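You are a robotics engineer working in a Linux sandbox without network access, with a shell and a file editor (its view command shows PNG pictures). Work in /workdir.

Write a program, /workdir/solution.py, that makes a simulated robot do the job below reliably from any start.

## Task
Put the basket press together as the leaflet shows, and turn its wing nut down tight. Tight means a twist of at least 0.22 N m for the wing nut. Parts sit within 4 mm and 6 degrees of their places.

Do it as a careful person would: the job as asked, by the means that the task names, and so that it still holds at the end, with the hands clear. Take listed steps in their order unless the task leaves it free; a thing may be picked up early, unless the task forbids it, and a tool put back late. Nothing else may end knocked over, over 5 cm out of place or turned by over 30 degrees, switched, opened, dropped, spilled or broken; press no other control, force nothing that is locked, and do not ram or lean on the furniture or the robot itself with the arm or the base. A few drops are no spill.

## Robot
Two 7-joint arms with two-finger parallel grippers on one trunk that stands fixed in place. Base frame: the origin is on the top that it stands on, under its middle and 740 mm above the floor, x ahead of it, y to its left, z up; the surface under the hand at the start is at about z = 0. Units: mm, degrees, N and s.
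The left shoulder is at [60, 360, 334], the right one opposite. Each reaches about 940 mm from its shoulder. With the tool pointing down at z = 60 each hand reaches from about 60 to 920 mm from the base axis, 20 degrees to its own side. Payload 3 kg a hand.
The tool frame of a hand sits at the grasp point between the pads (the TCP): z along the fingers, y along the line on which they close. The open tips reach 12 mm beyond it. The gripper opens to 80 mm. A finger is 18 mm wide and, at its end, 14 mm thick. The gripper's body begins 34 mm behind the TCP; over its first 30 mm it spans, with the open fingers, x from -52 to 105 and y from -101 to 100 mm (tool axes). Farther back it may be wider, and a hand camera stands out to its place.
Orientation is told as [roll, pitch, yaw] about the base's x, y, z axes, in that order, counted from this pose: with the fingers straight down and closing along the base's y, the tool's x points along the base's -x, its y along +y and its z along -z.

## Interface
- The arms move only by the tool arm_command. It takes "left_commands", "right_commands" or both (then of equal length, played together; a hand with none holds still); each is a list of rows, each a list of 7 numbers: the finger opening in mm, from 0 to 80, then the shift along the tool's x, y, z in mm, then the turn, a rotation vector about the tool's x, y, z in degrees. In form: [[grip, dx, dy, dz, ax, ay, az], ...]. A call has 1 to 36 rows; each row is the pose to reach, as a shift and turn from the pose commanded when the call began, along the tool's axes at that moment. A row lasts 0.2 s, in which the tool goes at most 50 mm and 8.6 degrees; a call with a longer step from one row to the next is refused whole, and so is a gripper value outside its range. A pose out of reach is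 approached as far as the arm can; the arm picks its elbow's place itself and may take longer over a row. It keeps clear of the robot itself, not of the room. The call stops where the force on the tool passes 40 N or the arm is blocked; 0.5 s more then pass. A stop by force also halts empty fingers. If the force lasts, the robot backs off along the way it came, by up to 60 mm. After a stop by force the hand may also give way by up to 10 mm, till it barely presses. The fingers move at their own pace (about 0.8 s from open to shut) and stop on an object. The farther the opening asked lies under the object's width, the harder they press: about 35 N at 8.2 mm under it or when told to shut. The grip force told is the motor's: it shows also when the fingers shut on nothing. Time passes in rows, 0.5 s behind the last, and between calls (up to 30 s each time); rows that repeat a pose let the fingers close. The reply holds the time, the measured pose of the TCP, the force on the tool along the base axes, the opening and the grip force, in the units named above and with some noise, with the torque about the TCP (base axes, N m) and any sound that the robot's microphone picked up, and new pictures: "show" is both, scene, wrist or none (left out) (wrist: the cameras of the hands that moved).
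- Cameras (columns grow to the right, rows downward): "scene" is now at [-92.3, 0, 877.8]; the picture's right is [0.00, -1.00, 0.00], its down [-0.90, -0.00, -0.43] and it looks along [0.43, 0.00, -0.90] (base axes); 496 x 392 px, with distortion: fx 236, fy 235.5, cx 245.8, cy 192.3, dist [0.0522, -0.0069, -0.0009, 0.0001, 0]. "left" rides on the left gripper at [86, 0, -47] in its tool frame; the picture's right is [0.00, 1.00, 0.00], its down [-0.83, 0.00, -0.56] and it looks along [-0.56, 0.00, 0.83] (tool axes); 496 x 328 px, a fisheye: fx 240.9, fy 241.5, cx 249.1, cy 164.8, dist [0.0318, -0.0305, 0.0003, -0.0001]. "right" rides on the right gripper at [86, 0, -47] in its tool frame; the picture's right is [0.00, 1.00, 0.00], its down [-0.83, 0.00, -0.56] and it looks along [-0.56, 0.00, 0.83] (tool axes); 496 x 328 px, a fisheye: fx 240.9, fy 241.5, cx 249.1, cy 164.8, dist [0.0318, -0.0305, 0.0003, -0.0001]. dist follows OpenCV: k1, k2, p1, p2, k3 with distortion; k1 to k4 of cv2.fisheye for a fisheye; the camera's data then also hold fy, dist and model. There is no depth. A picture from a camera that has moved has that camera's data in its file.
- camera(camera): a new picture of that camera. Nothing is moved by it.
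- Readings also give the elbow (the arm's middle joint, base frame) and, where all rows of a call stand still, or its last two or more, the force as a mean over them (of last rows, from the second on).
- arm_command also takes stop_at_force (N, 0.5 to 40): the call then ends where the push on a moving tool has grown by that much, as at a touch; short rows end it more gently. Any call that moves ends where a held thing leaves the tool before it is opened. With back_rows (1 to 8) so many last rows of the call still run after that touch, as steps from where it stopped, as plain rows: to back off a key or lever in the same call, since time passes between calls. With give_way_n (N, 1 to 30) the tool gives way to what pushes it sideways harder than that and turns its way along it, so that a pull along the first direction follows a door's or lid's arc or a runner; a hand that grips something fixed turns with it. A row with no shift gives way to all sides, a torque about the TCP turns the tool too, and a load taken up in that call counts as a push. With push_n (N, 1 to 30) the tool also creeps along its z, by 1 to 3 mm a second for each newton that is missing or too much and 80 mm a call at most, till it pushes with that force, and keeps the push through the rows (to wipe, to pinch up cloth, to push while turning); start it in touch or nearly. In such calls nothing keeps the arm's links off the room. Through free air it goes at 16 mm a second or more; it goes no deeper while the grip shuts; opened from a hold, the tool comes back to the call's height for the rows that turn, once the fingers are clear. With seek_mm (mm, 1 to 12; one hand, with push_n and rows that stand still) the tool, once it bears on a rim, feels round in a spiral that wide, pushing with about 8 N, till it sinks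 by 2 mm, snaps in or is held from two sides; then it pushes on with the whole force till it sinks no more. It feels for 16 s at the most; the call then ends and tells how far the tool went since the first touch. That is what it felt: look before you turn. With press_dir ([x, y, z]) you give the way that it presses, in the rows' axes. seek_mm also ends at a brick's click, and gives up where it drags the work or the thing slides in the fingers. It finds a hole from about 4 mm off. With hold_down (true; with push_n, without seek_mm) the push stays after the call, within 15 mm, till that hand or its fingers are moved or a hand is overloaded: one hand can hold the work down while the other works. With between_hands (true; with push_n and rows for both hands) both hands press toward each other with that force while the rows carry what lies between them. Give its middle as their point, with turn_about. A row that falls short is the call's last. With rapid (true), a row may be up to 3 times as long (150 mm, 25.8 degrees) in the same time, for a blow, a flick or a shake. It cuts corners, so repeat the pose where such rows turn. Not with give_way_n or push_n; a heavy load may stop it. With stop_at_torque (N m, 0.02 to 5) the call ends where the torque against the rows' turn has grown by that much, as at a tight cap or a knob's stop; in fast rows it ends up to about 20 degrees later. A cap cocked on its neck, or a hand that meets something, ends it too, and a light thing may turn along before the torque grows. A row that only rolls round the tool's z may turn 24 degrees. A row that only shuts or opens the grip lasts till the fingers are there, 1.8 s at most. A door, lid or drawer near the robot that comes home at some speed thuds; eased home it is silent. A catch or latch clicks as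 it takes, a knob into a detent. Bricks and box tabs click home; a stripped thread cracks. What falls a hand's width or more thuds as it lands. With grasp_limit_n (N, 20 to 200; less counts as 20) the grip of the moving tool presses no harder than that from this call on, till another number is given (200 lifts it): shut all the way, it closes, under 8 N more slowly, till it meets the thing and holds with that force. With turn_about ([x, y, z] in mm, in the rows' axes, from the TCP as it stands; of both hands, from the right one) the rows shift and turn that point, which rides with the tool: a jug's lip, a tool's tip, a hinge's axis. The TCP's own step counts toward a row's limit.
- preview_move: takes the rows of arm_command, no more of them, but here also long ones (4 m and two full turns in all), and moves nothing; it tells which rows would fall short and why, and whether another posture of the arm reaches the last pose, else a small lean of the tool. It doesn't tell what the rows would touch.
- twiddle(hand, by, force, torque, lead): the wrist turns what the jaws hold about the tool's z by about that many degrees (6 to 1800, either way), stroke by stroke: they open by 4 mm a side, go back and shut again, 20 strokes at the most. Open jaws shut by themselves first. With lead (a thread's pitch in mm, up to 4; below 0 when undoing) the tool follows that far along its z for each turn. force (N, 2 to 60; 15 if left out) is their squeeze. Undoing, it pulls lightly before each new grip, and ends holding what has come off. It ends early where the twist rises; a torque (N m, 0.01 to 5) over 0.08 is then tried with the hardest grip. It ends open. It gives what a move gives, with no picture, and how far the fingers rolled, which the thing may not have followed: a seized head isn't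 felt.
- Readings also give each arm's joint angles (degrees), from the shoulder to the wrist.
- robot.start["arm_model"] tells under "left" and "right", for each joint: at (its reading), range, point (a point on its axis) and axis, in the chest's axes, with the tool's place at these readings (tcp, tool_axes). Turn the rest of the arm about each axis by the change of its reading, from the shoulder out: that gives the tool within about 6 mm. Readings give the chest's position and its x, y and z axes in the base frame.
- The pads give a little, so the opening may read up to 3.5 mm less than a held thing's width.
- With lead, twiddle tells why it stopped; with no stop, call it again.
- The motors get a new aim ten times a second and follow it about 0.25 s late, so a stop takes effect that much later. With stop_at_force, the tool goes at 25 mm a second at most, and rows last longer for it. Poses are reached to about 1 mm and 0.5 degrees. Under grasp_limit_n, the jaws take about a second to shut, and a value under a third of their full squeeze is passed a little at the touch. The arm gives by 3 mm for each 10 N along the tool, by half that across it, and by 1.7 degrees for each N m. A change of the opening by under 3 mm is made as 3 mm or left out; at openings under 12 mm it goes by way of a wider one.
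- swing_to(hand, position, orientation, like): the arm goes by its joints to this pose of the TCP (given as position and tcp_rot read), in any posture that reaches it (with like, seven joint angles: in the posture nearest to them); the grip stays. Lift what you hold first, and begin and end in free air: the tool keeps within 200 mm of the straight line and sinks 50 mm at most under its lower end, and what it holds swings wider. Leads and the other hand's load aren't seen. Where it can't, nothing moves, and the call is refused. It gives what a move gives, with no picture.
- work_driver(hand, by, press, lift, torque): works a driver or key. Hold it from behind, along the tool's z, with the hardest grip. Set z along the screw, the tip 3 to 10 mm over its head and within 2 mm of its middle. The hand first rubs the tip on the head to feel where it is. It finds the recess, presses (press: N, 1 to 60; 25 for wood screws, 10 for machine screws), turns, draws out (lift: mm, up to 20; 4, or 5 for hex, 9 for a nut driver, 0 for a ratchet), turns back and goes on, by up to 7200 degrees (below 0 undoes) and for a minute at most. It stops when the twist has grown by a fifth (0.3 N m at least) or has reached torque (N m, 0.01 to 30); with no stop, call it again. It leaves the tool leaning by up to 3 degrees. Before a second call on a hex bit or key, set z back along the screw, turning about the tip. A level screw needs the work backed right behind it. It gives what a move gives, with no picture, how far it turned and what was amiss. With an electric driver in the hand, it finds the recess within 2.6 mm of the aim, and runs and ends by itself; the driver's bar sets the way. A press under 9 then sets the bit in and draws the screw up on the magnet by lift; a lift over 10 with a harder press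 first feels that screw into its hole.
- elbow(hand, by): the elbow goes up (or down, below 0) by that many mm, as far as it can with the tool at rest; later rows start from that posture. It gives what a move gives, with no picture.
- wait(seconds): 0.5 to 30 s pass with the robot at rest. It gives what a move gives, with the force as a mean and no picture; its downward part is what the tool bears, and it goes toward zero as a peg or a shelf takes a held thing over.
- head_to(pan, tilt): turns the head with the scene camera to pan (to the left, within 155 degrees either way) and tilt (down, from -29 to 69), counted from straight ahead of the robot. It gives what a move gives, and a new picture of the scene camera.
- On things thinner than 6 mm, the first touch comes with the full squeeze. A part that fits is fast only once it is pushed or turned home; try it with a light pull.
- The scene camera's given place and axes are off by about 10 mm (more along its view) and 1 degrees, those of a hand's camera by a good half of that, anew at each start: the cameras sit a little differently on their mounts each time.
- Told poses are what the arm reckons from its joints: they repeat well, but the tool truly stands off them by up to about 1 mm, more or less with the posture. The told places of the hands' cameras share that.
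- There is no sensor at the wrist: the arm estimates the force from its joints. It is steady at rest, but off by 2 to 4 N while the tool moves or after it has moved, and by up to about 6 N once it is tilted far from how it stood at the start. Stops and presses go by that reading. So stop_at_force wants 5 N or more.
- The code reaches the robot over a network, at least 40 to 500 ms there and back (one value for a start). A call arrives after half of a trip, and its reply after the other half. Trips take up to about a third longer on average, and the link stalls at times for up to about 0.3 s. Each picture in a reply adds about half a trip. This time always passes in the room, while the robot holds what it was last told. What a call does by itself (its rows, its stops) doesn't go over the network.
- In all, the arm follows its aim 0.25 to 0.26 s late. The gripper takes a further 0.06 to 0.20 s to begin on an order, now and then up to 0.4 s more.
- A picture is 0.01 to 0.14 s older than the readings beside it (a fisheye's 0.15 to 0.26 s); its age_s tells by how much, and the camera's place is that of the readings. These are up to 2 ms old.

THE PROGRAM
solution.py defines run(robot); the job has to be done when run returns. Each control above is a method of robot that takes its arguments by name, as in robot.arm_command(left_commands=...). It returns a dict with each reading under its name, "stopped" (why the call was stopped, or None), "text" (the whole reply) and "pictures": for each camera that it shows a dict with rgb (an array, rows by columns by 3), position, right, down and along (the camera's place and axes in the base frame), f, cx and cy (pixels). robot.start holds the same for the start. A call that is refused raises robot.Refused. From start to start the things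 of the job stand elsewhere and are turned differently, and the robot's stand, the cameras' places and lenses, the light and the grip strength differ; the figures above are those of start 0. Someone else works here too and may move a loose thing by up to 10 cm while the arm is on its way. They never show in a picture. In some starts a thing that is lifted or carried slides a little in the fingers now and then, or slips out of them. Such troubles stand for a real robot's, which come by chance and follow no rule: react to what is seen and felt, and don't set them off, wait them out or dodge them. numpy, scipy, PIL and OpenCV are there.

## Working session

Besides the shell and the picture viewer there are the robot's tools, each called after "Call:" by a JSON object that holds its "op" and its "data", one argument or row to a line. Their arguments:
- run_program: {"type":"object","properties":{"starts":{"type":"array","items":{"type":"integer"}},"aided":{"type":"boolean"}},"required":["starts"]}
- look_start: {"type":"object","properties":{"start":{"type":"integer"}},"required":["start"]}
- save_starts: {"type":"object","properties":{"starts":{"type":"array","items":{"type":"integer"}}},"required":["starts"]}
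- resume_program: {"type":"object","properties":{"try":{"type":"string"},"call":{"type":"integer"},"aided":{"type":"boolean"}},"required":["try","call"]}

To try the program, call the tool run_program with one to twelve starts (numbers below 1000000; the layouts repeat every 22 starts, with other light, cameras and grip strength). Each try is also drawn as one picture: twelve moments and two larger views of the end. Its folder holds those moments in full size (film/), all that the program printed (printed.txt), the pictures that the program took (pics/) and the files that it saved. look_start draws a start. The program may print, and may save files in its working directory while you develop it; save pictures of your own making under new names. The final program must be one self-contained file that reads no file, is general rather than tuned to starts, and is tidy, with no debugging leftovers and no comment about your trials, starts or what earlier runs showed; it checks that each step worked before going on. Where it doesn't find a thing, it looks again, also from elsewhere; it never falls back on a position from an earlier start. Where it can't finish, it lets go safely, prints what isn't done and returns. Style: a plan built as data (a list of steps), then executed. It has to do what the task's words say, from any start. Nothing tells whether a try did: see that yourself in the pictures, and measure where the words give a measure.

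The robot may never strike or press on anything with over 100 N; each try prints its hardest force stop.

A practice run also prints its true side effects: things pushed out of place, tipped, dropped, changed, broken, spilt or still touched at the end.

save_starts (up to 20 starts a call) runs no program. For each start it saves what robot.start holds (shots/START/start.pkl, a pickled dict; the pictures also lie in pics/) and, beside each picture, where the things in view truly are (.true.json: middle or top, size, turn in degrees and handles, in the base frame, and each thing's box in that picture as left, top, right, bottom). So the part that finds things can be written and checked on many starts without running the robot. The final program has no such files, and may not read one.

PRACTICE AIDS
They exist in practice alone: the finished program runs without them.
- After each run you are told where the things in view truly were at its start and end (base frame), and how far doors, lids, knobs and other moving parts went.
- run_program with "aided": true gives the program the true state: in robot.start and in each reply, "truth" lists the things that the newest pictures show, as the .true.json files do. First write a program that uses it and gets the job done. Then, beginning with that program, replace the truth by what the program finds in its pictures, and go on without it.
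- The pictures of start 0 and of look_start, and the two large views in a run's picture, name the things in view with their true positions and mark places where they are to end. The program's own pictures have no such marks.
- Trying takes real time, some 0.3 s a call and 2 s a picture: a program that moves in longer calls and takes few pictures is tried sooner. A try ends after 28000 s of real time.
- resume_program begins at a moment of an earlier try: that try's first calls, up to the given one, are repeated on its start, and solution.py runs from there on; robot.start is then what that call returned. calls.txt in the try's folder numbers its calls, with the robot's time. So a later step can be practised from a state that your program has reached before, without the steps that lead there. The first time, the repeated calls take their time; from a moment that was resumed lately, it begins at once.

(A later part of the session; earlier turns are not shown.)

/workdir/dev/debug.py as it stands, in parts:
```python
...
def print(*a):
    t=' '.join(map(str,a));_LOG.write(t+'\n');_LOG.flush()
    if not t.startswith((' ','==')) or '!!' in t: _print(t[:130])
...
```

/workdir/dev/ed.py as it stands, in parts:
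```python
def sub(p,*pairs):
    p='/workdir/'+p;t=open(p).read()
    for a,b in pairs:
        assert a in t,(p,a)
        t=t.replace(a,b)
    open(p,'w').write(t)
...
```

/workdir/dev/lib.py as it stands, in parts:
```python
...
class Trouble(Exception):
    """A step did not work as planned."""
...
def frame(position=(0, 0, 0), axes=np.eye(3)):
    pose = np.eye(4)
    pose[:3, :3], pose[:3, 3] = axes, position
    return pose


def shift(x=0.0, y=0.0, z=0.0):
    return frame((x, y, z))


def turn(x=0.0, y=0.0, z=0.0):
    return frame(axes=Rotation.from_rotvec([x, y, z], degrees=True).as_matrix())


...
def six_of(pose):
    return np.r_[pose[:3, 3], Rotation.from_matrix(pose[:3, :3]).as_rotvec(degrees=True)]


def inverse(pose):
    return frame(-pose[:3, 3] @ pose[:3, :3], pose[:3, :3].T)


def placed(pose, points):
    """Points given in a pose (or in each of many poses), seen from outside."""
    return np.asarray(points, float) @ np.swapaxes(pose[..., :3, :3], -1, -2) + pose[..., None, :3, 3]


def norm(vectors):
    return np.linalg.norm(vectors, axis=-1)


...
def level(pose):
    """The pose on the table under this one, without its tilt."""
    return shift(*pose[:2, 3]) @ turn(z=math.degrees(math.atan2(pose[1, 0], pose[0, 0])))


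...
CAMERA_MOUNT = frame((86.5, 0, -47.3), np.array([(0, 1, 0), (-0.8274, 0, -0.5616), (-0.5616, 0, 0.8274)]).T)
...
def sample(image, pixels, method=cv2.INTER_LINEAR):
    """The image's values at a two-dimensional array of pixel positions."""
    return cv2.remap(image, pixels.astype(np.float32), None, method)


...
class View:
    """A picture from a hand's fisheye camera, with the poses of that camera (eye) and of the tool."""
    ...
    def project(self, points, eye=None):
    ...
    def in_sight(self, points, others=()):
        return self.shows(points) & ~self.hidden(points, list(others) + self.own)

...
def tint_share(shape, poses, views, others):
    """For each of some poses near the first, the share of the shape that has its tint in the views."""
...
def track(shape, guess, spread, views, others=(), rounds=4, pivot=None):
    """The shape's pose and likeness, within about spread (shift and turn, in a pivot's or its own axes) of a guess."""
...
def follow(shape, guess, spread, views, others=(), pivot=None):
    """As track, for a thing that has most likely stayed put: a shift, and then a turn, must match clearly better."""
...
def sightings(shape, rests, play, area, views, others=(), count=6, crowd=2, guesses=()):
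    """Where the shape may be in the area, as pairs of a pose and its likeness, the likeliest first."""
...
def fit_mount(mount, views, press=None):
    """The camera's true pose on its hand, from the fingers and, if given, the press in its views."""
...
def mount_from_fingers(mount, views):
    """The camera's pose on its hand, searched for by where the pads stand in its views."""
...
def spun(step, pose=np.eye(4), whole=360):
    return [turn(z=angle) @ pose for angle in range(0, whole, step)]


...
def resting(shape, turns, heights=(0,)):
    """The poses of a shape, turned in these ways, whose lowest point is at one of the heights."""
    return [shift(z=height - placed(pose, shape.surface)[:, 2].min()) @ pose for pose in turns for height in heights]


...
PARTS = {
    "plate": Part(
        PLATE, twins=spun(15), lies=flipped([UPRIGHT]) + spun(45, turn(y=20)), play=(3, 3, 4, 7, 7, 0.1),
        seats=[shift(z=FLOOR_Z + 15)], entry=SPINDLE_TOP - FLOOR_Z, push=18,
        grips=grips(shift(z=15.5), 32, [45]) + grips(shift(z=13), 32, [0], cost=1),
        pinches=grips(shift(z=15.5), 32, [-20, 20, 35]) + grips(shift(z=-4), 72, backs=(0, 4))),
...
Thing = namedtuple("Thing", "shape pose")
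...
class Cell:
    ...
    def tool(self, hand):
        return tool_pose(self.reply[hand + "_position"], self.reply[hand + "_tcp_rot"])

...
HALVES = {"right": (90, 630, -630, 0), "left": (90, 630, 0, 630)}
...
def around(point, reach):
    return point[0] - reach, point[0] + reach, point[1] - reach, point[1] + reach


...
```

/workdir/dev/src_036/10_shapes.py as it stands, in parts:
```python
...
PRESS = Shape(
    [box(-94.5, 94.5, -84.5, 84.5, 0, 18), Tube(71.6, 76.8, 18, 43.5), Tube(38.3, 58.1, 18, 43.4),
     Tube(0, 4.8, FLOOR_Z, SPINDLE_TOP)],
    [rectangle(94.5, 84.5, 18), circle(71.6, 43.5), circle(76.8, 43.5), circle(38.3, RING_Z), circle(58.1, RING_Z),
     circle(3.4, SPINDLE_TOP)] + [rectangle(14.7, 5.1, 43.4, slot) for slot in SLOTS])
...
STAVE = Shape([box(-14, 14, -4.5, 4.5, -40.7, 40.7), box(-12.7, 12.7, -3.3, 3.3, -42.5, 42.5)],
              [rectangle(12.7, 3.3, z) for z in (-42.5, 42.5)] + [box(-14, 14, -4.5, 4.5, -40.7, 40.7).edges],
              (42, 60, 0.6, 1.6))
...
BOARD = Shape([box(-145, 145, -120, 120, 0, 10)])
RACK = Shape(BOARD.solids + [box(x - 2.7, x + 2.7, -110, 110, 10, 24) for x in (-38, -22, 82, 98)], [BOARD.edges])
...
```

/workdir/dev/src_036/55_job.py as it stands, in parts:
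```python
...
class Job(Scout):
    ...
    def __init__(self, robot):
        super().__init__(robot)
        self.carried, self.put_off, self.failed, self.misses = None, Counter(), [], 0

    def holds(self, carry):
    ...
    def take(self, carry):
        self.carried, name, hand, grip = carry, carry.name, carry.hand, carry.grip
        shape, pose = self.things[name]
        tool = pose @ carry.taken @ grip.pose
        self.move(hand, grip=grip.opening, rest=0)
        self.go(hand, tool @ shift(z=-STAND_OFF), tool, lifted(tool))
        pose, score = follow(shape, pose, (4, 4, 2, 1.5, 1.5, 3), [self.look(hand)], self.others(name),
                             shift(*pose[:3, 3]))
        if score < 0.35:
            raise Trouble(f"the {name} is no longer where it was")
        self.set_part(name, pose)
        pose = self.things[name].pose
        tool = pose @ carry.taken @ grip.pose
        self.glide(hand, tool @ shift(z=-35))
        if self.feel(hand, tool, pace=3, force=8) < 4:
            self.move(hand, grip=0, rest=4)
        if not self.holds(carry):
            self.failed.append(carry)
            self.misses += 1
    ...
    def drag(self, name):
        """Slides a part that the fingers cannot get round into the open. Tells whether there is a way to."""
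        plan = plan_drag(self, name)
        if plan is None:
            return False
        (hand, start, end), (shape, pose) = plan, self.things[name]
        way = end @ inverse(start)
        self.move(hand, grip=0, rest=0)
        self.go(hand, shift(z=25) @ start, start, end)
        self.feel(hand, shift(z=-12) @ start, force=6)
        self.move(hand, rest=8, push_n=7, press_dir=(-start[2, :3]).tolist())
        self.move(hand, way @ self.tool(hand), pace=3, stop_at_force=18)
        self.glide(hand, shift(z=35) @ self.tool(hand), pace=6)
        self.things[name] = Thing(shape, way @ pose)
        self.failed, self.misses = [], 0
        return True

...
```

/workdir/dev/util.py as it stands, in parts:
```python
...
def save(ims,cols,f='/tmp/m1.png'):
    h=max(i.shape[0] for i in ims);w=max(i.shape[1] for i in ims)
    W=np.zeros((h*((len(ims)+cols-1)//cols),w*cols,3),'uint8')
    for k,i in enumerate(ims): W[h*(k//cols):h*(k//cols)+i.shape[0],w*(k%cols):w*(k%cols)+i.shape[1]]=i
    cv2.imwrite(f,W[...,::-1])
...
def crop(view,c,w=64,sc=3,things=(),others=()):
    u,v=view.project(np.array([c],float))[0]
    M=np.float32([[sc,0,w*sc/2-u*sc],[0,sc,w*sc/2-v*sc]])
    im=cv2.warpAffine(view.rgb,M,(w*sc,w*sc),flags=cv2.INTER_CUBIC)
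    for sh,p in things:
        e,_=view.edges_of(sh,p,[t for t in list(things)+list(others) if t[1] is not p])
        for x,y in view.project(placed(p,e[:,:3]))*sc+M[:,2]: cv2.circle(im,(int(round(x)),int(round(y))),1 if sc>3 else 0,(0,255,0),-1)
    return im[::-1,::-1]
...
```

```bash
cd /workdir && cat src/40_motion.py && cat runs/036_start103/pics/495_right.json && sed -n '325,345p;490,500p;526,537p' runs/036_start103/calls.txt | cut -c1-220
```

```text
# ---------------------------------------------------------------- moving

EASY_POSTURE = np.array([0, -10, 0, 130, 0, 60, -45])
PARKED = np.array([-35, -20, 0, 125, 0, 75, -45])
Thing = namedtuple("Thing", "shape pose")


def strain(postures):
    """How awkward each posture is."""
    to_limit = np.minimum(postures - JOINT_RANGE[:, 0], JOINT_RANGE[:, 1] - postures)
    return (((postures - EASY_POSTURE) / (90, 70, 60, 90, 70, 90, 150)) ** 2
            + 2 * np.exp(-to_limit / (10, 10, 10, 3, 10, 10, 15))).sum(1)


class Cell:
    """The robot, what it knows of the things round it, and moves that keep clear of them."""

    def __init__(self, robot):
        self.robot, self.reply = robot, robot.start
        self.things, self.held, self.random = {}, {}, np.random.default_rng(0)
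        self.grip = {hand: 80.0 for hand in OTHER}
        self.mount = {hand: CAMERA_MOUNT for hand in OTHER}

    def tool(self, hand):
        return tool_pose(self.reply[hand + "_position"], self.reply[hand + "_tcp_rot"])

    def posture(self, hand):
        return np.array(self.reply[hand + "_joint angles"], float)

    def opening(self, hand):
        return self.reply[hand + "_gripper_width"]

    def others(self, *names):
        return [thing for name, thing in self.things.items() if name not in names]

    def look(self, hand):
        picture = self.robot.camera(camera=hand)["pictures"][hand]
        return View(picture, self.tool(hand), self.mount[hand], self.opening(hand))

    def run_through(self, hand, poses, **options):
        """Takes the tool through some poses, one for each row. Tells why it stopped short, if it did."""
        rows = [[self.grip[hand], *six_of(inverse(self.tool(hand)) @ pose).tolist()] for pose in poses]
        self.reply = self.robot.arm_command(**{hand + "_commands": rows}, **options)
        return self.reply["stopped"]

    def move(self, hand, pose=None, grip=None, pace=25.0, rest=1, **options):
        """Goes straight to a pose at pace mm a row and rests there for some rows."""
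        self.grip[hand] = self.grip[hand] if grip is None else float(np.clip(grip, 0, 80))
        six = np.zeros(6) if pose is None else six_of(inverse(self.tool(hand)) @ pose)
        count = min(36 - rest, max(1, math.ceil(norm(six[:3]) / pace), math.ceil(norm(six[3:]) / 8)))
        shares = np.minimum(1, np.arange(1, count + rest + 1) / count)
        return self.run_through(hand, self.tool(hand) @ step_of(np.outer(shares, six)), **options)

    def glide(self, hand, pose, pace=20.0):
        """Goes straight to a pose through free air."""
        if self.move(hand, pose, pace=pace):
            raise Trouble(self.reply["stopped"])

    def feel(self, hand, pose, pace=2.0, force=10):
        """Goes slowly toward a pose till something holds the hand back. Tells how far short of it that is."""
        short, way = np.inf, unit((pose - self.tool(hand))[:3, 3])
        for _ in range(5):
            stopped = self.move(hand, pose, pace=pace, stop_at_force=force)
            short, before = (pose - self.tool(hand))[:3, 3] @ way, short
            if not stopped or short > before - 1:
                break
        return short

    def in_free_air(self, hand, pose):
        """The pose, or the lowest one above it, at which the hand and its load are well clear of all things."""
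        points = [finger_points(self.opening(hand)), HAND_BODY[::3]]
        if hand in self.held:
            points.append(placed(self.held[hand].pose, self.held[hand].shape.surface))
        return shift(z=free_rise(self.others(), placed(pose, np.vstack(points)))) @ pose

    def clearance(self, hand, postures, at_work=False):
        """For each posture, by how much each bit of the arm is clear. At work the hand may come near things."""
        balls, tools = arm_balls(hand, postures), link_poses(hand, postures)[:, 6]
        outer, inner, on_hand = BALL_LINK >= 4, BALL_LINK <= 1, (BALL_LINK == 6) & (BALLS[:, 3] > -100)
        on_arm = (BALL_LINK >= 2) & ~on_hand
        swept = on_arm if at_work else on_arm | on_hand
        other = arm_balls(OTHER[hand], PARKED if at_work else self.posture(OTHER[hand]))[0]
        room = np.minimum(distance_to(self.others(), balls[:, swept], 110.0), balls[:, swept, 2])
        own = norm(balls[:, outer, None] - balls[:, None, inner]) - BALL_RADIUS[inner]
        gaps = [room - BALL_RADIUS[swept] - 10,
                own.min(2) - BALL_RADIUS[outer] - 22,
                distance_to(TRUNK, balls[:, on_arm], 110.0) - BALL_RADIUS[on_arm] - TRUNK_MARGIN,
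                (norm(balls[:, :, None] - other) - BALL_RADIUS).min(2) - BALL_RADIUS - 40]
        if not at_work:
            gaps.append(trunk_gap(tools, self.opening(hand))[:, None])
        if hand in self.held and not at_work:
            load = placed(tools @ self.held[hand].pose, self.held[hand].shape.surface[::4])
            gaps.append(np.minimum(distance_to(self.others() + TRUNK, load), load[..., 2]) - 10)
        return np.hstack(gaps)

    def choose_posture(self, hand, poses):
        """The easiest posture for the first of some poses from which the arm can go on to the rest, and its cost."""
        later = cost = None
        for pose in poses[::-1]:
            postures = postures_for(hand, pose)
            own = strain(postures)
            postures, own = postures[own < 12], own[own < 12]
            if not len(postures) or trunk_gap(pose, 0) < 0:
                return None, np.inf
            gap = self.clearance(hand, postures, at_work=True).min(1)
            own += np.where(gap < 0, np.inf, 3 * np.exp(-gap.clip(0) / 10))
            if later is not None:
                own = own + (cost + (norm(postures[:, None] - later) / 50) ** 2).min(1)
            later, cost = postures, own
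        return later[cost.argmin()], cost.min() / len(poses)

    def route(self, hand, goal, roundabout):
        """Postures that lead from the present one to the goal with everything clear."""
        start = self.posture(hand)
        at_ends = self.clearance(hand, np.array([start, goal])) - 3

        def clear(way, margin):
            path = np.vstack([np.linspace(a, b, 2 + int(abs(b - a).max() / 3)) for a, b in zip(way, way[1:])])
            gone = np.r_[0, np.cumsum(norm(np.diff(link_poses(hand, path)[:, 6, :3, 3], axis=0)))][:, None]
            needed = np.minimum(at_ends[0] + gone / 10, at_ends[1] + (gone[-1] - gone) / 10).clip(max=margin)
            return (self.clearance(hand, path) >= needed).all()

        def raised(posture, height):
            pose = shift(z=height) @ link_poses(hand, posture)[0, 6]
            postures = np.vstack([postures_for(hand, pose), EASY_POSTURE])
            return postures[norm(postures - posture).argmin()]
        ways = [[]]
        for height in (60, 120, 200):
            ways += [[raised((start + goal) / 2, height)], [raised(start, height)], [raised(goal, height)],
                     [raised(start, height), raised(goal, height)]]
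        ways = [] if roundabout else ways + [[EASY_POSTURE], [raised(start, 120), EASY_POSTURE, raised(goal, 120)]]
        ways += [[(start + goal + EASY_POSTURE) / 3 + self.random.normal(size=7) * 20] for _ in range(60)]
        ways += [list((np.array([start, goal]) + EASY_POSTURE) / 2 + self.random.normal(size=(2, 7)) * 20)
                 for _ in range(60)]
        for margin, count in ((15, 13), (3, len(ways))):
            for between in ways[:count]:
                if clear([start, *between, goal], margin):
                    return [*between, goal]
        raise NoWay(f"no clear way for the {hand} arm")

    def swing(self, hand, posture):
        """Goes by the joints to a posture, in hops so short that the robot takes no other way."""
        start = self.posture(hand)
        hops = math.ceil((abs(posture - start) / (60, 45, 60, 45, 90, 90, 180)).max() - 0.01)
        for like in np.linspace(start, posture, hops + 1)[1:]:
            pose = link_poses(hand, like)[0, 6]
            self.reply = self.robot.swing_to(hand=hand, position=pose[:3, 3].tolist(), like=like.tolist(),
                                             orientation=orientation_of(pose).tolist())
            if self.reply["stopped"]:
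                raise Trouble(self.reply["stopped"])

    def travel(self, hand, goal):
        """Brings the arm to a posture."""
        for attempt in range(4):
            free = self.in_free_air(hand, self.tool(hand))
            if free[2, 3] > self.tool(hand)[2, 3]:
                self.glide(hand, free)
            with suppress(self.robot.Refused):
                for posture in self.route(hand, goal, roundabout=attempt > 0):
                    self.swing(hand, posture)
                return
        raise NoWay(f"the robot refuses every way for the {hand} arm")

    def park(self, hand):
        if norm((link_poses(hand, PARKED)[0, 6] - self.tool(hand))[:3, 3]) > 20:
            self.travel(hand, PARKED)

    def go(self, hand, *poses):
        """Brings the tool to the first of some poses, in a posture that suits all of them."""
        entry = self.in_free_air(hand, poses[0])
        from_above = entry[2, 3] > poses[0][2, 3]
        posture, cost = self.choose_posture(hand, [entry, *poses] if from_above else poses)
        if not np.isfinite(cost):
            raise NoWay(f"the {hand} hand does not reach {poses[0][:3, 3].round()}")
        self.park(OTHER[hand])
        self.travel(hand, posture)
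        if from_above:
            self.glide(hand, poses[0])

    def views_of(self, hand, target, distance, count, lean=25):
        """Pictures of a point from well-spread directions, which lean about so far from straight down."""
        if self.grip[hand] < 80 and hand not in self.held:
            self.move(hand, grip=80)
        angles = [(heading, slant) for heading in range(0, 360, 30) for slant in (-30, -15, 5, 25, 45)]
        tools = np.array([viewpoint(target, distance, *pair) for pair in angles])
        ways = (tools @ CAMERA_MOUNT)[:, :3, 2]
        sight = target - ways[:, None] * np.arange(45, distance, 8)[:, None]
        costs = np.array([strain(postures_for(hand, tool)).min(initial=np.inf) + ((abs(slant) - lean) / 20) ** 2
                          for tool, (_, slant) in zip(tools, angles)])
        costs += 3 * (distance_to(self.others(), sight).min(1) < 5)
        costs[(np.minimum(*hand_gaps(self.others(), tools, [80], 40.0)) < 40) | (trunk_gap(tools, 80) < 10)] = np.inf
        views = []
        while len(views) < count and np.isfinite(costs.min()):
            best = costs.argmin()
            costs[best] = np.inf
            if self.choose_posture(hand, [tools[best]])[1] < 8:
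                with suppress(NoWay):
                    self.go(hand, tools[best])
                    views.append(self.look(hand))
                    costs += 10 * np.exp(-(norm(ways - ways[best]) / 0.45) ** 2)
        if not views:
            raise NoWay(f"the {hand} hand cannot look at {np.round(target)}")
        return views


def free_rise(things, points):
    """How far some points have to rise to be well clear of the things."""
    return next((rise for rise in range(0, 200, 10) if distance_to(things, points + (0, 0, rise)).min() > 32), 0)


def hand_gaps(things, tools, openings, limit=15.0):
    """By how much the fingers, and the rest of the hand, are clear of the things and the table at each pose."""
    clouds = placed(tools, np.vstack([finger_points(opening) for opening in openings])), placed(tools, HAND_BODY)
    return [np.minimum(distance_to(things, points, limit), points[..., 2]).min(-1) for points in clouds]


def trunk_gap(tools, opening):
    """By how much the hand, at each pose, is outside the margin round the robot's body."""
    return distance_to(TRUNK, placed(tools, np.vstack([finger_points(opening), HAND_BODY]))).min(-1) - TRUNK_MARGIN


def viewpoint(target, distance, heading, lean):
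    """The tool pose whose camera looks at the target toward a heading, leaning so far from straight down."""
    axes = turn(z=heading) @ turn(y=34 - lean) @ FINGERS_DOWN
    return shift(*target) @ frame(axes=(axes @ CAMERA_MOUNT)[:3, :3]) @ shift(z=-distance) @ inverse(CAMERA_MOUNT)
{"position": [311.7, 186.4, 124.5], "right": [-0.9977, 0.0254, -0.0634], "down": [-0.0262, 0.7144, 0.6992], "along": [0.0631, 0.6993, -0.7121], "f": 240.9, "cx": 249.1, "cy": 164.8, "fy": 241.5, "dist": [0.0318, -0.0305, 0.0003, -0.0001], "model": "fisheye", "age_s": 0.247}325 658.0 s arm_command
326 661.9 s swing_to
327 664.0 s swing_to
328 666.1 s swing_to
329 667.5 s swing_to
330 667.6 s camera
331 669.4 s swing_to
332 671.6 s swing_to
333 673.8 s swing_to
334 675.6 s swing_to
335 675.7 s camera
336 679.3 s swing_to
337 679.4 s camera
338 683.0 s swing_to
339 686.3 s swing_to
340 686.5 s camera
341 690.5 s arm_command
342 695.4 s swing_to
343 695.5 s camera
344 696.8 s arm_command
345 700.0 s arm_command
490 968.8 s swing_to
491 970.5 s swing_to
492 970.6 s camera
493 972.9 s swing_to
494 975.0 s swing_to
495 975.2 s camera
496 980.7 s arm_command
497 982.9 s swing_to
498 984.4 s swing_to
499 986.5 s swing_to
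500 988.8 s swing_to
526 1035.5 s swing_to
527 1037.2 s swing_to
528 1037.3 s camera
529 1039.6 s swing_to
530 1041.7 s swing_to
531 1041.8 s camera
532 1049.3 s arm_command
533 1051.5 s swing_to
534 1053.7 s swing_to
535 1055.9 s swing_to
536 1057.3 s swing_to
537 1057.4 s camera
```

```bash
cd /workdir && grep -n "STAVE\b\|RACK\|CAMERA_MOUNT" src/10_shapes.py src/20_body.py src/00_head.py
```

```text
src/10_shapes.py:122:STAVE = Shape([box(-14, 14, -4.5, 4.5, -40.7, 40.7), box(-12.7, 12.7, -3.3, 3.3, -42.5, 42.5)],
src/10_shapes.py:129:RACK = Shape(BOARD.solids + [box(x - 2.7, x + 2.7, -110, 110, 10, 24) for x in (-38, -22, 82, 98)], [BOARD.edges])
src/10_shapes.py:130:FULL_RACK = Shape([box(-145, 145, -120, 120, 0, 95)])
src/20_body.py:25:CAMERA_MOUNT = frame((86.5, 0, -47.3), np.array([(0, 1, 0), (-0.8274, 0, -0.5616), (-0.5616, 0, 0.8274)]).T)
src/20_body.py:89:     placed(CAMERA_MOUNT, grid([-13, 0, 13], [-13, 0, 13], [0, -13, -27])),
```

```bash
cd /workdir && export PYTHONPATH=$PYTHONPATH:/workdir/dev OMP_NUM_THREADS=1 && cat > dev/t_103.py <<'E'
from util import *
from PIL import Image
R='/workdir/runs/036_start103/pics/'
def V(n,mount=CAMERA_MOUNT,w=80):
    j=json.load(open(R+n+'.json'));j['rgb']=np.array(Image.open(R+n+'.png').convert('RGB'))
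    eye=frame(j['position'],np.array([j['right'],j['down'],j['along']]).T)
    return View(j,eye@inverse(CAMERA_MOUNT),mount,w)
M={}
for h,a,b in (('left',['003','006'],['022','024','028','032']),('right',['012','015'],['060','062','066','070'])):
    M[h]=mount_from_fingers(CAMERA_MOUNT,[V(f'{n}_{h}') for n in a])
vs=[V(f'{n}_{h}',M[h]) for h,a in (('left',['003','006']),('right',['012','015'])) for n in a]
P=sightings(PRESS,spun(10,whole=180),(4,4,1,.1,.1,2),(120,480,-270,180),vs,count=4)[0][0]
for h,b in (('left',['022','024','028','032']),('right',['060','062','066','070'])):
    vs=[V(f'{n}_{h}',M[h]) for n in b]
    P,s=track(PRESS,level(P),(3,3,1,.1,.1,2),vs);M[h]=fit_mount(M[h],vs,P);P,s=track(PRESS,P,(1,1,1,.1,.1,1),vs,rounds=0);print(h,s,P[:3,3],six_of(inverse(CAMERA_MOUNT)@M[h]))
vs=[V(f'{n}_left',M['left']) for n in ['035','037','040','042']]
B=level(sightings(BOARD,[turn(z=a) for a in range(-12,13,3)],(4,4,.3,.05,.05,2),HALVES['left'],vs,count=4)[0][0]);print(B)
pickle.dump((M,P,B),open('/tmp/m103.pkl','wb'))
E
python3 dev/t_103.py && cat > dev/t_103b.py <<'E'
exec(open('/workdir/dev/t_103.py').read().split('M={}')[0])
M,P,B=pickle.load(open('/tmp/m103.pkl','rb'))
others=[Thing(PRESS,P),Thing(RACK,B)];part=PARTS['stave'];ims=[]
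guess=shift(320,319,24)@turn(z=90)@turn(y=90)
for insp,pre in ((['482','485','489'],'495_right'),(['518','521','524'],'529_left'),(['538','541','545'],'552_right')):
    vs=[V(n+'_left',M['left']) for n in insp]
    f=sightings(STAVE,resting(STAVE,part.lies,[10]),part.play,around(guess[:2,3],15),vs,others,6,6,[guess])
    pose,s=f[0];print('inspect',s,pose[:3,3],pose[:3,:3].round(2).tolist())
    v=V(pre,M[pre.split('_')[1]],25)
    p2,s2=follow(STAVE,pose,(4,4,2,1.5,1.5,3),[v],others,shift(*pose[:3,3]))
    print(' follow',s2,six_of(inverse(pose)@p2),'tint',tint_share(STAVE,pose[None],[v],others),'tool',v.tool[:3,3],v.tool[:3,2])
    core=STAVE.core[v.in_sight(placed(pose,STAVE.core),others)];px=v.project(placed(pose,core))[None]
    print(len(STAVE.core),len(core),sample(v.hue,px),sample(v.saturation,px))
    ims+=[crop(vs[0],pose[:3,3],150,3,[(STAVE,pose)],others),crop(v,pose[:3,3],150,3,[(STAVE,pose)],others),crop(v,pose[:3,3],150,3,[(STAVE,p2)],others)]
print(STAVE.tint,STAVE.core)
save(ims,3)
E
python3 dev/t_103b.py; sed -n 60,135p src/10_shapes.py
```

```text
left 0.8494316522202797 [252.8   -4.84  -0.44] [-3.44  5.47 -2.42 -0.34  0.49  0.44]
right 0.8555905135363802 [253.92  -3.81  -2.66] [ -2.48   1.22 -13.3    0.19   0.49  -0.33]
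[[  1.     0.03   0.   348.31]
 [ -0.03   1.     0.   286.85]
 [  0.     0.     1.     0.  ]
 [  0.     0.     0.     1.  ]]
inspect 0.5094229671836702 [319.8  318.7   23.15] [[0.02, -1.0, 0.02], [0.01, 0.02, 1.0], [-1.0, -0.02, 0.01]]
 follow 0.24705589389731675 [ 0.17 -0.81 -0.19 -0.    0.02  0.12] tint [0.26] tool [316.06 279.89  93.51] [ 0.07  0.18 -0.98]
40 40 [[38.09 47.53 47.07 45.99 43.38 45.66 46.83 47.59 45.06 45.44 43.86 43.69 46.67 44.95 45.68 45.44 44.99 44.71 45.98 46.04 46.23 45.29 43.74 46.3  50.99 47.56 50.65
  49.58 46.05 44.45 46.53 45.54 46.81 45.39 16.83 46.75 46.01 46.   45.79 46.64]] [[1.03 0.49 0.59 0.53 0.5  0.54 0.71 0.6  0.55 0.54 0.52 0.5  0.64 1.04 0.59 0.52 0.59 0.53 0.52 0.58 0.56 0.52 0.55 0.49 1.21 0.49 0.73 0.43 0.5  0.51 0.56 0.53 0.56
  0.53 0.84 0.57 0.53 0.55 0.52 0.74]]
inspect 0.5442218593572575 [319.74 318.42  23.28] [[0.03, -1.0, 0.03], [-0.01, 0.03, 1.0], [-1.0, -0.03, -0.01]]
 follow 0.6998200048152179 [-0.34  0.17 -0.11  0.06 -0.37 -0.02] tint [0.97] tool [319.66 380.49  80.72] [-0.   -0.51 -0.86]
40 40 [[45.71 48.89 49.88 45.33 43.69 33.13 50.04 45.87 46.18 49.07 50.26 28.41 45.74 48.26 46.45 45.58 50.47 49.28 51.65 46.05 44.83 45.42 42.68 52.   43.27 51.5  44.3
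  44.47 51.02 22.08 51.49 48.12 49.78 45.77 46.08 46.2  43.82 49.3  37.41 43.13]] [[0.74 0.97 1.01 0.65 0.74 1.   0.95 0.67 0.75 0.95 0.98 0.97 0.7  0.84 0.81 1.06 0.96 1.05 0.96 0.66 0.69 0.71 0.69 1.03 0.64 1.07 0.68 0.75 0.94 0.98 1.03 0.89 0.98
  0.82 0.76 0.7  0.69 0.96 1.02 0.68]]
inspect 0.5475949787203108 [321.36 318.76  23.49] [[0.11, -0.99, 0.03], [-0.0, 0.03, 1.0], [-0.99, -0.11, -0.0]]
 follow 0.21745785412598928 [ 1.98 -1.89  0.34  0.01  0.02  0.  ] tint [0.23] tool [320.24 281.43  87.6 ] [-0.01  0.17 -0.99]
40 36 [[40.07 44.24 45.15 44.7  44.03 47.17 48.2  44.52 44.02 43.42 46.25 41.27 45.28 44.44 44.9  43.26 44.73 42.98 44.52 43.7  44.77 43.6  55.13 45.3  51.63 49.02 43.82
  44.95 45.18 43.85 43.35 22.89 44.84 43.33 45.25 46.71]] [[1.11 0.47 0.56 0.47 0.49 0.73 0.47 0.53 0.49 0.49 0.62 1.17 0.56 0.54 0.58 0.5  0.5  0.53 0.53 0.51 0.55 0.47 1.26 0.48 1.11 0.38 0.47 0.52 0.54 0.54 0.5  0.74 0.54
  0.5  0.52 0.71]]
(42, 60, 0.6, 1.6) [[  3.83  -2.07 -39.02]
 [ -8.03   1.1   40.79]
 [ 11.95  -0.81   3.04]
 [-12.77   2.48 -15.17]
 [-11.64   0.95  14.54]
 [ 12.53  -2.85  28.45]
 [  8.67   0.54 -17.98]
 [-12.15   3.07 -36.83]
 [ -4.74   0.15  -0.74]
 [  3.39  -2.75  15.97]
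 [ -5.8   -2.66  27.07]
 [  6.46   0.59  40.65]
 [ -2.7   -2.35 -26.57]
 [ 12.4    1.56 -30.96]
 [  1.44  -2.94  -9.67]
 [ 12.59   2.77  17.12]
 [ 11.2   -0.47  -7.94]
 [  4.58   2.88  30.08]
 [ -0.52   2.82   8.74]
 [-11.9    0.46 -26.2 ]
 [-10.91  -2.94  -7.63]
 [-12.36  -1.22   5.45]
 [ -2.13   1.61 -18.25]
 [ -4.54   3.2   20.22]
 [ -4.81  -0.2  -40.17]
 [ -3.4    2.44  33.55]
 [  2.63   3.13 -30.13]
 [-11.65   2.99  24.4 ]
 [-11.33   0.43  32.68]
 [ 12.78   1.95  35.03]
 [  4.03  -0.32   1.39]
 [  3.12  -2.9   23.93]
 [  9.37  -1.59  10.47]
 [ -5.28  -2.96  12.14]
 [ 11.11   0.75 -39.08]
 [ -7.08  -3.11 -14.32]
 [ -5.71   2.54  -7.5 ]
 [  9.69  -3.27  21.04]
 [ 10.49   3.12  25.26]
 [ -4.83   1.53 -32.07]]
        sides = unit(np.cross(np.roll(ends[0], -1, axis=0) - ends[0], (0, 1, 0)))
        sides *= np.sign(((ends[0] - ends[0].mean(0)) * sides).sum(1))[:, None]
        self.normals = np.vstack([sides, (0, -1, 0), (0, 1, 0)])
        self.offsets = np.r_[(sides * ends[0]).sum(1), -y_from, y_to]

    def distance(self, points):
        heights = self.normals @ points.reshape(-1, 3).T - self.offsets[:, None]
        return heights.max(0).reshape(points.shape[:-1])

    def contour(self, eye):
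        return []


def box(x_from, x_to, y_from, y_to, low, high):
    return Prism([(x_from, low), (x_to, low), (x_to, high), (x_from, high)], y_from, y_to)


class Shape:
    """Solids, with the edges and the tint (ranges of hue and saturation) that they show in a picture."""

    def __init__(self, solids, edges=None, tint=None):
        self.solids, self.tint = solids, tint
        self.surface = np.vstack([solid.edges[:, :3] for solid in solids])
        self.edges = np.vstack(edges or [solid.edges for solid in solids])
        self.radius = norm(self.surface).max() + 2
        points = np.random.default_rng(0).uniform(self.surface.min(0), self.surface.max(0), (1500, 3))
        self.core = spread_out(points[self.distance(points) < -1.2], 40)

    def distance(self, points):
        return np.minimum.reduce([solid.distance(points) for solid in self.solids])

    def outline(self, eye):
        return np.vstack([self.edges] + [edge for solid in self.solids for edge in solid.contour(eye)])


def distance_to(things, points, limit=60.0):
    """How far each point is from the nearest of some (shape, pose) pairs, up to a limit."""
    flat = points.reshape(-1, 3)
    nearest = np.full(len(flat), limit)
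    for shape, pose in things:
        way = flat - pose[:3, 3]
        near = np.einsum("ij,ij->i", way, way) < (shape.radius + limit) ** 2
        if near.any():
            nearest[near] = np.minimum(nearest[near], shape.distance(way[near] @ pose[:3, :3]))
    return nearest.reshape(points.shape[:-1])


# The press has its origin on the table under the spindle; every loose part has it in its middle.
FLOOR_Z, RING_Z, SPINDLE_TOP, SLOT_RADIUS, PITCH = 30.0, 45.5, 154.0, 47.0, 1.5
SLOTS = [turn(z=45 * k) @ shift(y=SLOT_RADIUS) for k in range(8)]
PRESS = Shape(
    [box(-94.5, 94.5, -84.5, 84.5, 0, 18), Tube(71.6, 76.8, 18, 43.5), Tube(38.3, 58.1, 18, 43.4),
     Tube(0, 4.8, FLOOR_Z, SPINDLE_TOP)],
    [rectangle(94.5, 84.5, 18), circle(71.6, 43.5), circle(76.8, 43.5), circle(38.3, RING_Z), circle(58.1, RING_Z),
     circle(3.4, SPINDLE_TOP)] + [rectangle(14.7, 5.1, 43.4, slot) for slot in SLOTS])
PLATE = Shape([Tube(0, 36, -15, -1.5), Tube(0, 16, -1.5, 15)],
              [circle(*pair) for pair in ((5.7, -15), (36, -15), (36, -1.5), (16, -1.5), (16, 15), (5.7, 15))],
              (32, 51, 0.42, 1.3))
BLOCK = Shape([Tube(0, 18.8, -35, 35)], [circle(r, z) for r in (8.7, 18.7) for z in (-35, 35)], (44, 72, 0.28, 0.95))
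COLLAR = Shape([Tube(5.5, 16, -5, 5)], [circle(r, z) for r in (7.5, 16) for z in (-5, 5)], (64, 95, 0.55, 2))
HOOP = Shape([Tube(43, 59, 4, 7), Tube(55, 59, -7, 4)], [circle(43, 7), circle(59, 7), circle(59, -7)],
             (-180, 180, -1, 0.38))
STAVE = Shape([box(-14, 14, -4.5, 4.5, -40.7, 40.7), box(-12.7, 12.7, -3.3, 3.3, -42.5, 42.5)],
              [rectangle(12.7, 3.3, z) for z in (-42.5, 42.5)] + [box(-14, 14, -4.5, 4.5, -40.7, 40.7).edges],
              (42, 60, 0.6, 1.6))
WING = [(11, -9.5), (29, -4.5), (29, 13), (20.5, 13.5), (11, 6)]
NUT = Shape([Tube(5.3, 12, -13.5, 6.5), Prism(WING, -4, 4), Prism([(-x, z) for x, z in WING], -4, 4)],
            tint=(-10, 28, 0.3, 2.5))
BOARD = Shape([box(-145, 145, -120, 120, 0, 10)])
RACK = Shape(BOARD.solids + [box(x - 2.7, x + 2.7, -110, 110, 10, 24) for x in (-38, -22, 82, 98)], [BOARD.edges])
FULL_RACK = Shape([box(-145, 145, -120, 120, 0, 95)])
LEAFLET = Shape([Prism([(-96, 0), (96, 0), (45, 265)], -210, 210)],
                [loop([(-96, -210, 0), (-96, 210, 0), (45, 210, 265), (45, -210, 265)])], (-180, 180, -1, 0.33))
KEEP_OUT = Shape([box(0, 900, -900, 900, 0, 280)])
GLASS = Shape([Tube(25.5, 28, 88, 92), Tube(0, 23, 10, 60)], [circle(25.5, 92), circle(28, 92)])
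HOLDER = Shape([Tube(26.5, 29.5, 10, 48)], [circle(26.5, 48), circle(29.5, 48)])
```

View /tmp/m1.png

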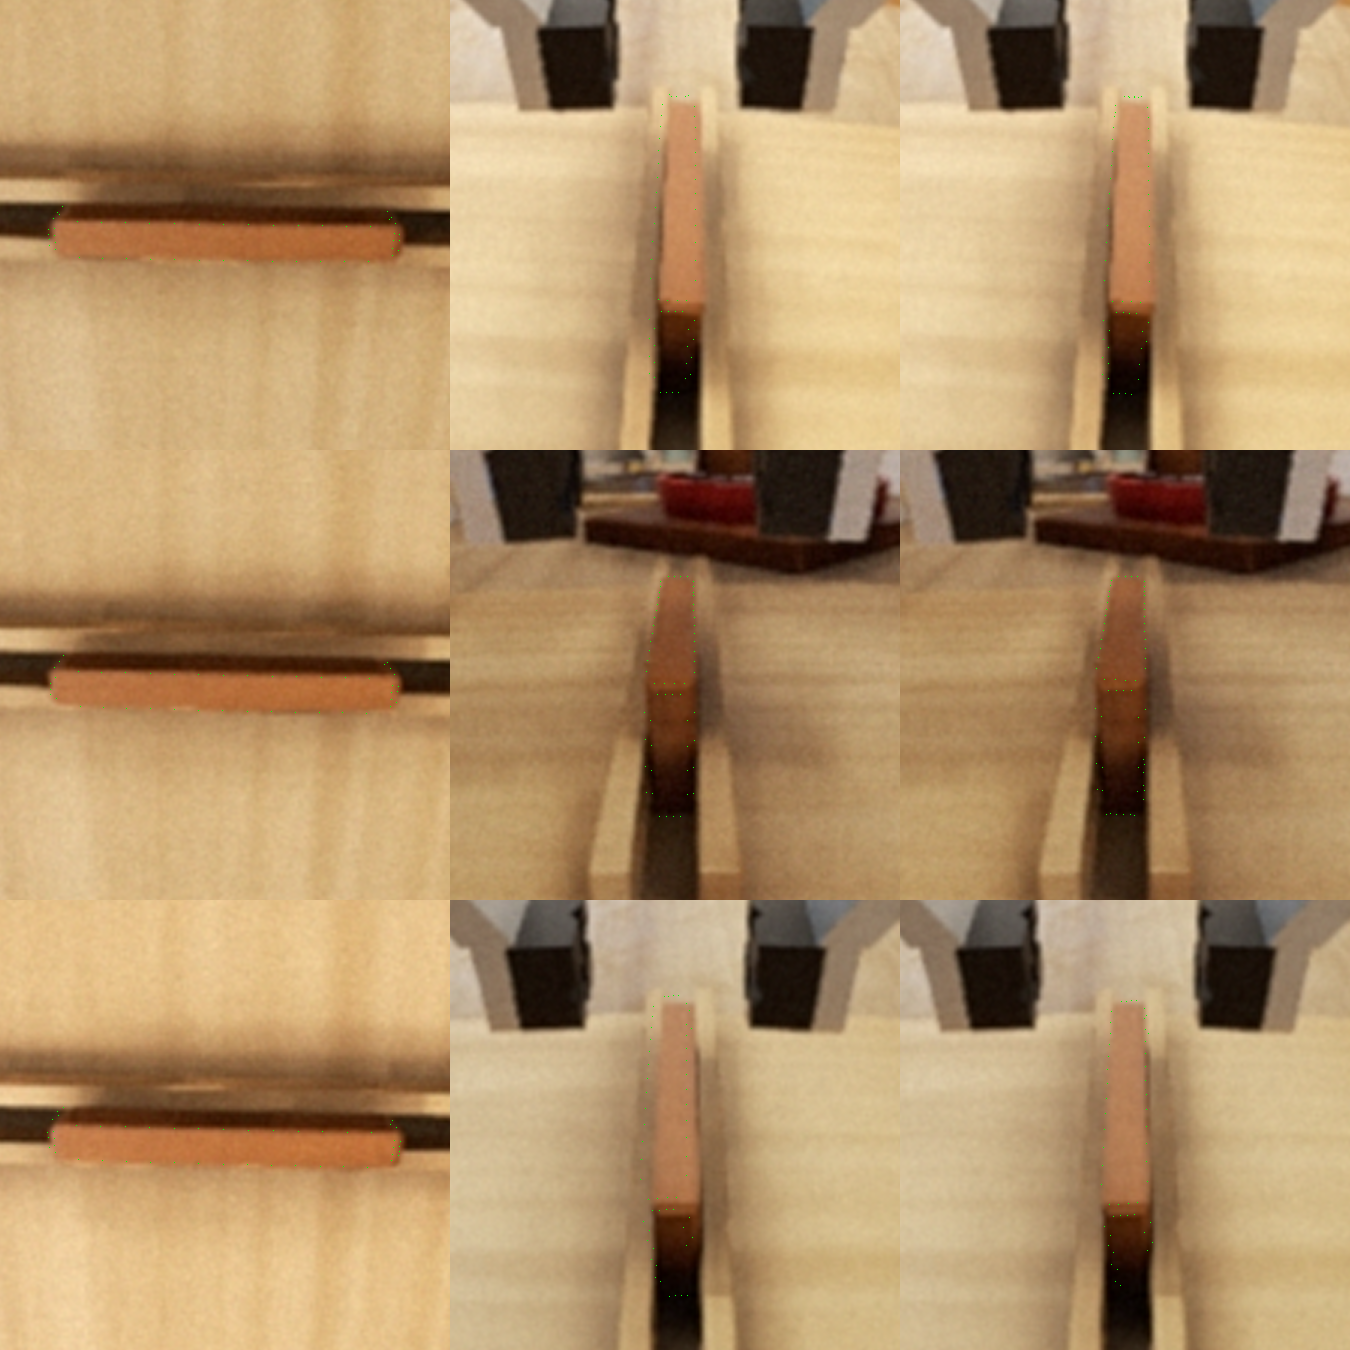

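```bash
cd /workdir && ls runs/036_start101/film && python3 -c "
from PIL import Image
import glob
ims=[]
for s in (101,102,104):
    f=sorted(glob.glob(f'runs/036_start{s}/film/*'))
    print(s,[ (x.split('/')[-1],Image.open(x).size) for x in (f[0],f[-1])])
    ims+=[Image.open(f[0]).convert('RGB'),Image.open([x for x in f if Image.open(x).size==Image.open(f[0]).size][-1]).convert('RGB')]
w,h=ims[0].size
m=Image.new('RGB',(1500,3*420))
for i,im in enumerate(ims):
    m.paste(im.crop((int(w*.2),int(h*.33),int(w*.9),int(h*.83))).resize((750,420),Image.LANCZOS),((i%2)*750,(i//2)*420))
m.save('/tmp/m1.png')
"; for s in 102 104; do echo == $s; cat runs/036_start$s/printed.txt; done
```

```text
00_0s.png
01_48s.png
02_89s.png
03_119s.png
04_208s.png
05_291s.png
06_407s.png
07_568s.png
08_785s.png
09_923s.png
10_1084s.png
11_1212s.png
101 [('00_0s.png', (640, 400)), ('11_1212s.png', (640, 400))]
102 [('00_0s.png', (640, 400)), ('11_1786s.png', (640, 400))]
104 [('00_0s.png', (640, 400)), ('11_2247s.png', (640, 400))]
== 102
Trouble when trying to put the wing nut on the spindle: the nut cannot be held so as to fit it
The press is together, its nut tight.
== 104
Trouble when trying to put the wing nut on the spindle: the nut cannot be held so as to fit it
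Trouble when trying to put the wing nut on the spindle: the fingers do not get hold of the nut
Trouble when trying to put the wing nut on the spindle: no clear way for the right arm
Trouble when trying to put the wing nut on the spindle: the robot refuses every way for the right arm
The press is together, its nut tight.
```

View /tmp/m1.png

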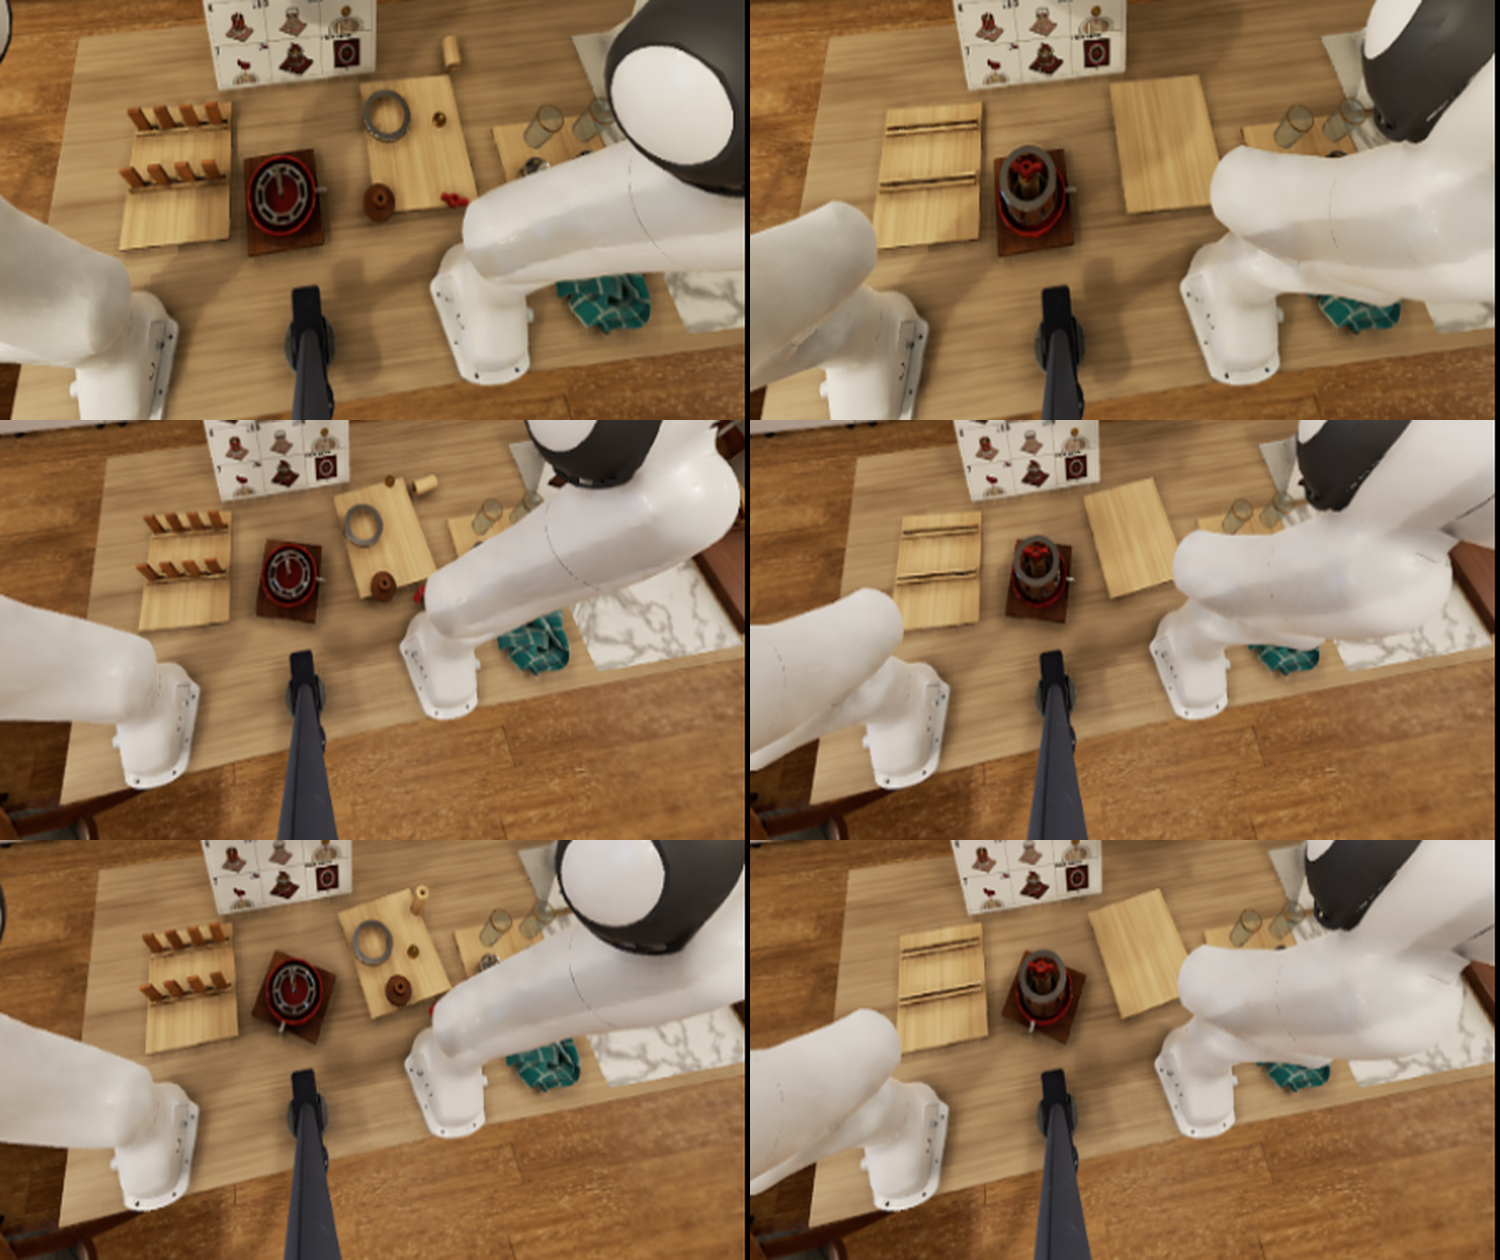

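```bash
cd /workdir && diff -rq src dev/src_036; cat dev/ed.py; ls runs/036_start101/pics | grep png | tail -42 | tr '\n' ' '; echo; sed -n '514,527p' runs/036_start103/calls.txt; tail -3 runs/036_start103/calls.txt
```

```text
def sub(p,*pairs):
    p='/workdir/'+p;t=open(p).read()
    for a,b in pairs:
        assert a in t,(p,a)
        t=t.replace(a,b)
    open(p,'w').write(t)
def between(p,a,b,new):
    p='/workdir/'+p;t=open(p).read();i=t.index(a);j=t.index(b,i+1) if b else len(t)
    open(p,'w').write(t[:i]+new+t[j:])
431_right.png 434_right.png 436_right.png 452_left.png 454_left.png 458_right.png 460_right.png 464_right.png 469_right.png 471_right.png 473_right.png 486_right.png 488_right.png 493_right.png 498_right.png 501_right.png 503_right.png 513_right.png 515_right.png 517_right.png 520_right.png 525_right.png 530_right.png 535_right.png 541_right.png 546_right.png 551_right.png 557_right.png 562_right.png 567_right.png 572_right.png 578_right.png 583_right.png 589_right.png 595_right.png 602_right.png 608_right.png 614_right.png 620_right.png 626_right.png 634_left.png 637_left.png 
514 1009.7 s camera
515 1014.8 s arm_command
516 1016.9 s swing_to
517 1019.7 s swing_to
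518 1022.5 s swing_to
519 1024.0 s swing_to
520 1024.1 s camera
521 1025.8 s swing_to
522 1028.5 s swing_to
523 1031.5 s swing_to
524 1033.6 s swing_to
525 1033.7 s camera
526 1035.5 s swing_to
527 1037.2 s swing_to
538 1059.2 s swing_to
539 1061.3 s swing_to
540 1063.6 s swing_to
```

```bash
cd /workdir && export PYTHONPATH=$PYTHONPATH:/workdir/dev OMP_NUM_THREADS=1 && sed -n '478,499p' runs/036_start103/calls.txt | tr '\n' ';'; echo; python3 - <<'E'
from ed import *
sub('src/55_job.py',
("""        self.carried, self.put_off, self.failed, self.misses = None, Counter(), [], 0
""","""        self.carried, self.put_off = None, Counter()
        self.failed, self.doubted, self.misses = [], [], 0
"""),
("""        if score < 0.35:
            raise Trouble(f"the {name} is no longer where it was")
""","""        # Glare can spoil this one view, so a place at which the part has been found again is not doubted twice.
        if score < 0.35 and all(norm((pose - place)[:3, 3]) > 10 for place in self.doubted):
            self.doubted.append(pose)
            raise Trouble(f"the {name} is not seen where it was")
"""),
("""        self.failed, self.misses = [], 0
        for self.setbacks""","""        self.failed, self.doubted, self.misses = [], [], 0
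        for self.setbacks"""))
from PIL import Image
names=['431_right','434_right','436_right','452_left','454_left','458_right']
m=Image.new('RGB',(496*3,328*2))
for i,n in enumerate(names): m.paste(Image.open(f'runs/036_start101/pics/{n}.png'),((i%3)*496,(i//3)*328))
m.save('/tmp/m1.png')
E
cat dev/x0.py; dev/build.sh dev/debug.py dev/x0.py
```

```text
478 949.3 s swing_to;479 950.4 s arm_command;480 950.4 s camera;481 951.7 s arm_command;482 954.9 s arm_command;483 956.7 s arm_command;484 957.7 s arm_command;485 960.0 s arm_command;486 961.6 s arm_command;487 964.5 s swing_to;488 967.1 s swing_to;489 967.2 s camera;490 968.8 s swing_to;491 970.5 s swing_to;492 970.6 s camera;493 972.9 s swing_to;494 975.0 s swing_to;495 975.2 s camera;496 980.7 s arm_command;497 982.9 s swing_to;498 984.4 s swing_to;499 986.5 s swing_to;
def run(robot):
    _go(Job(_Spy(robot)),PLAN)
```

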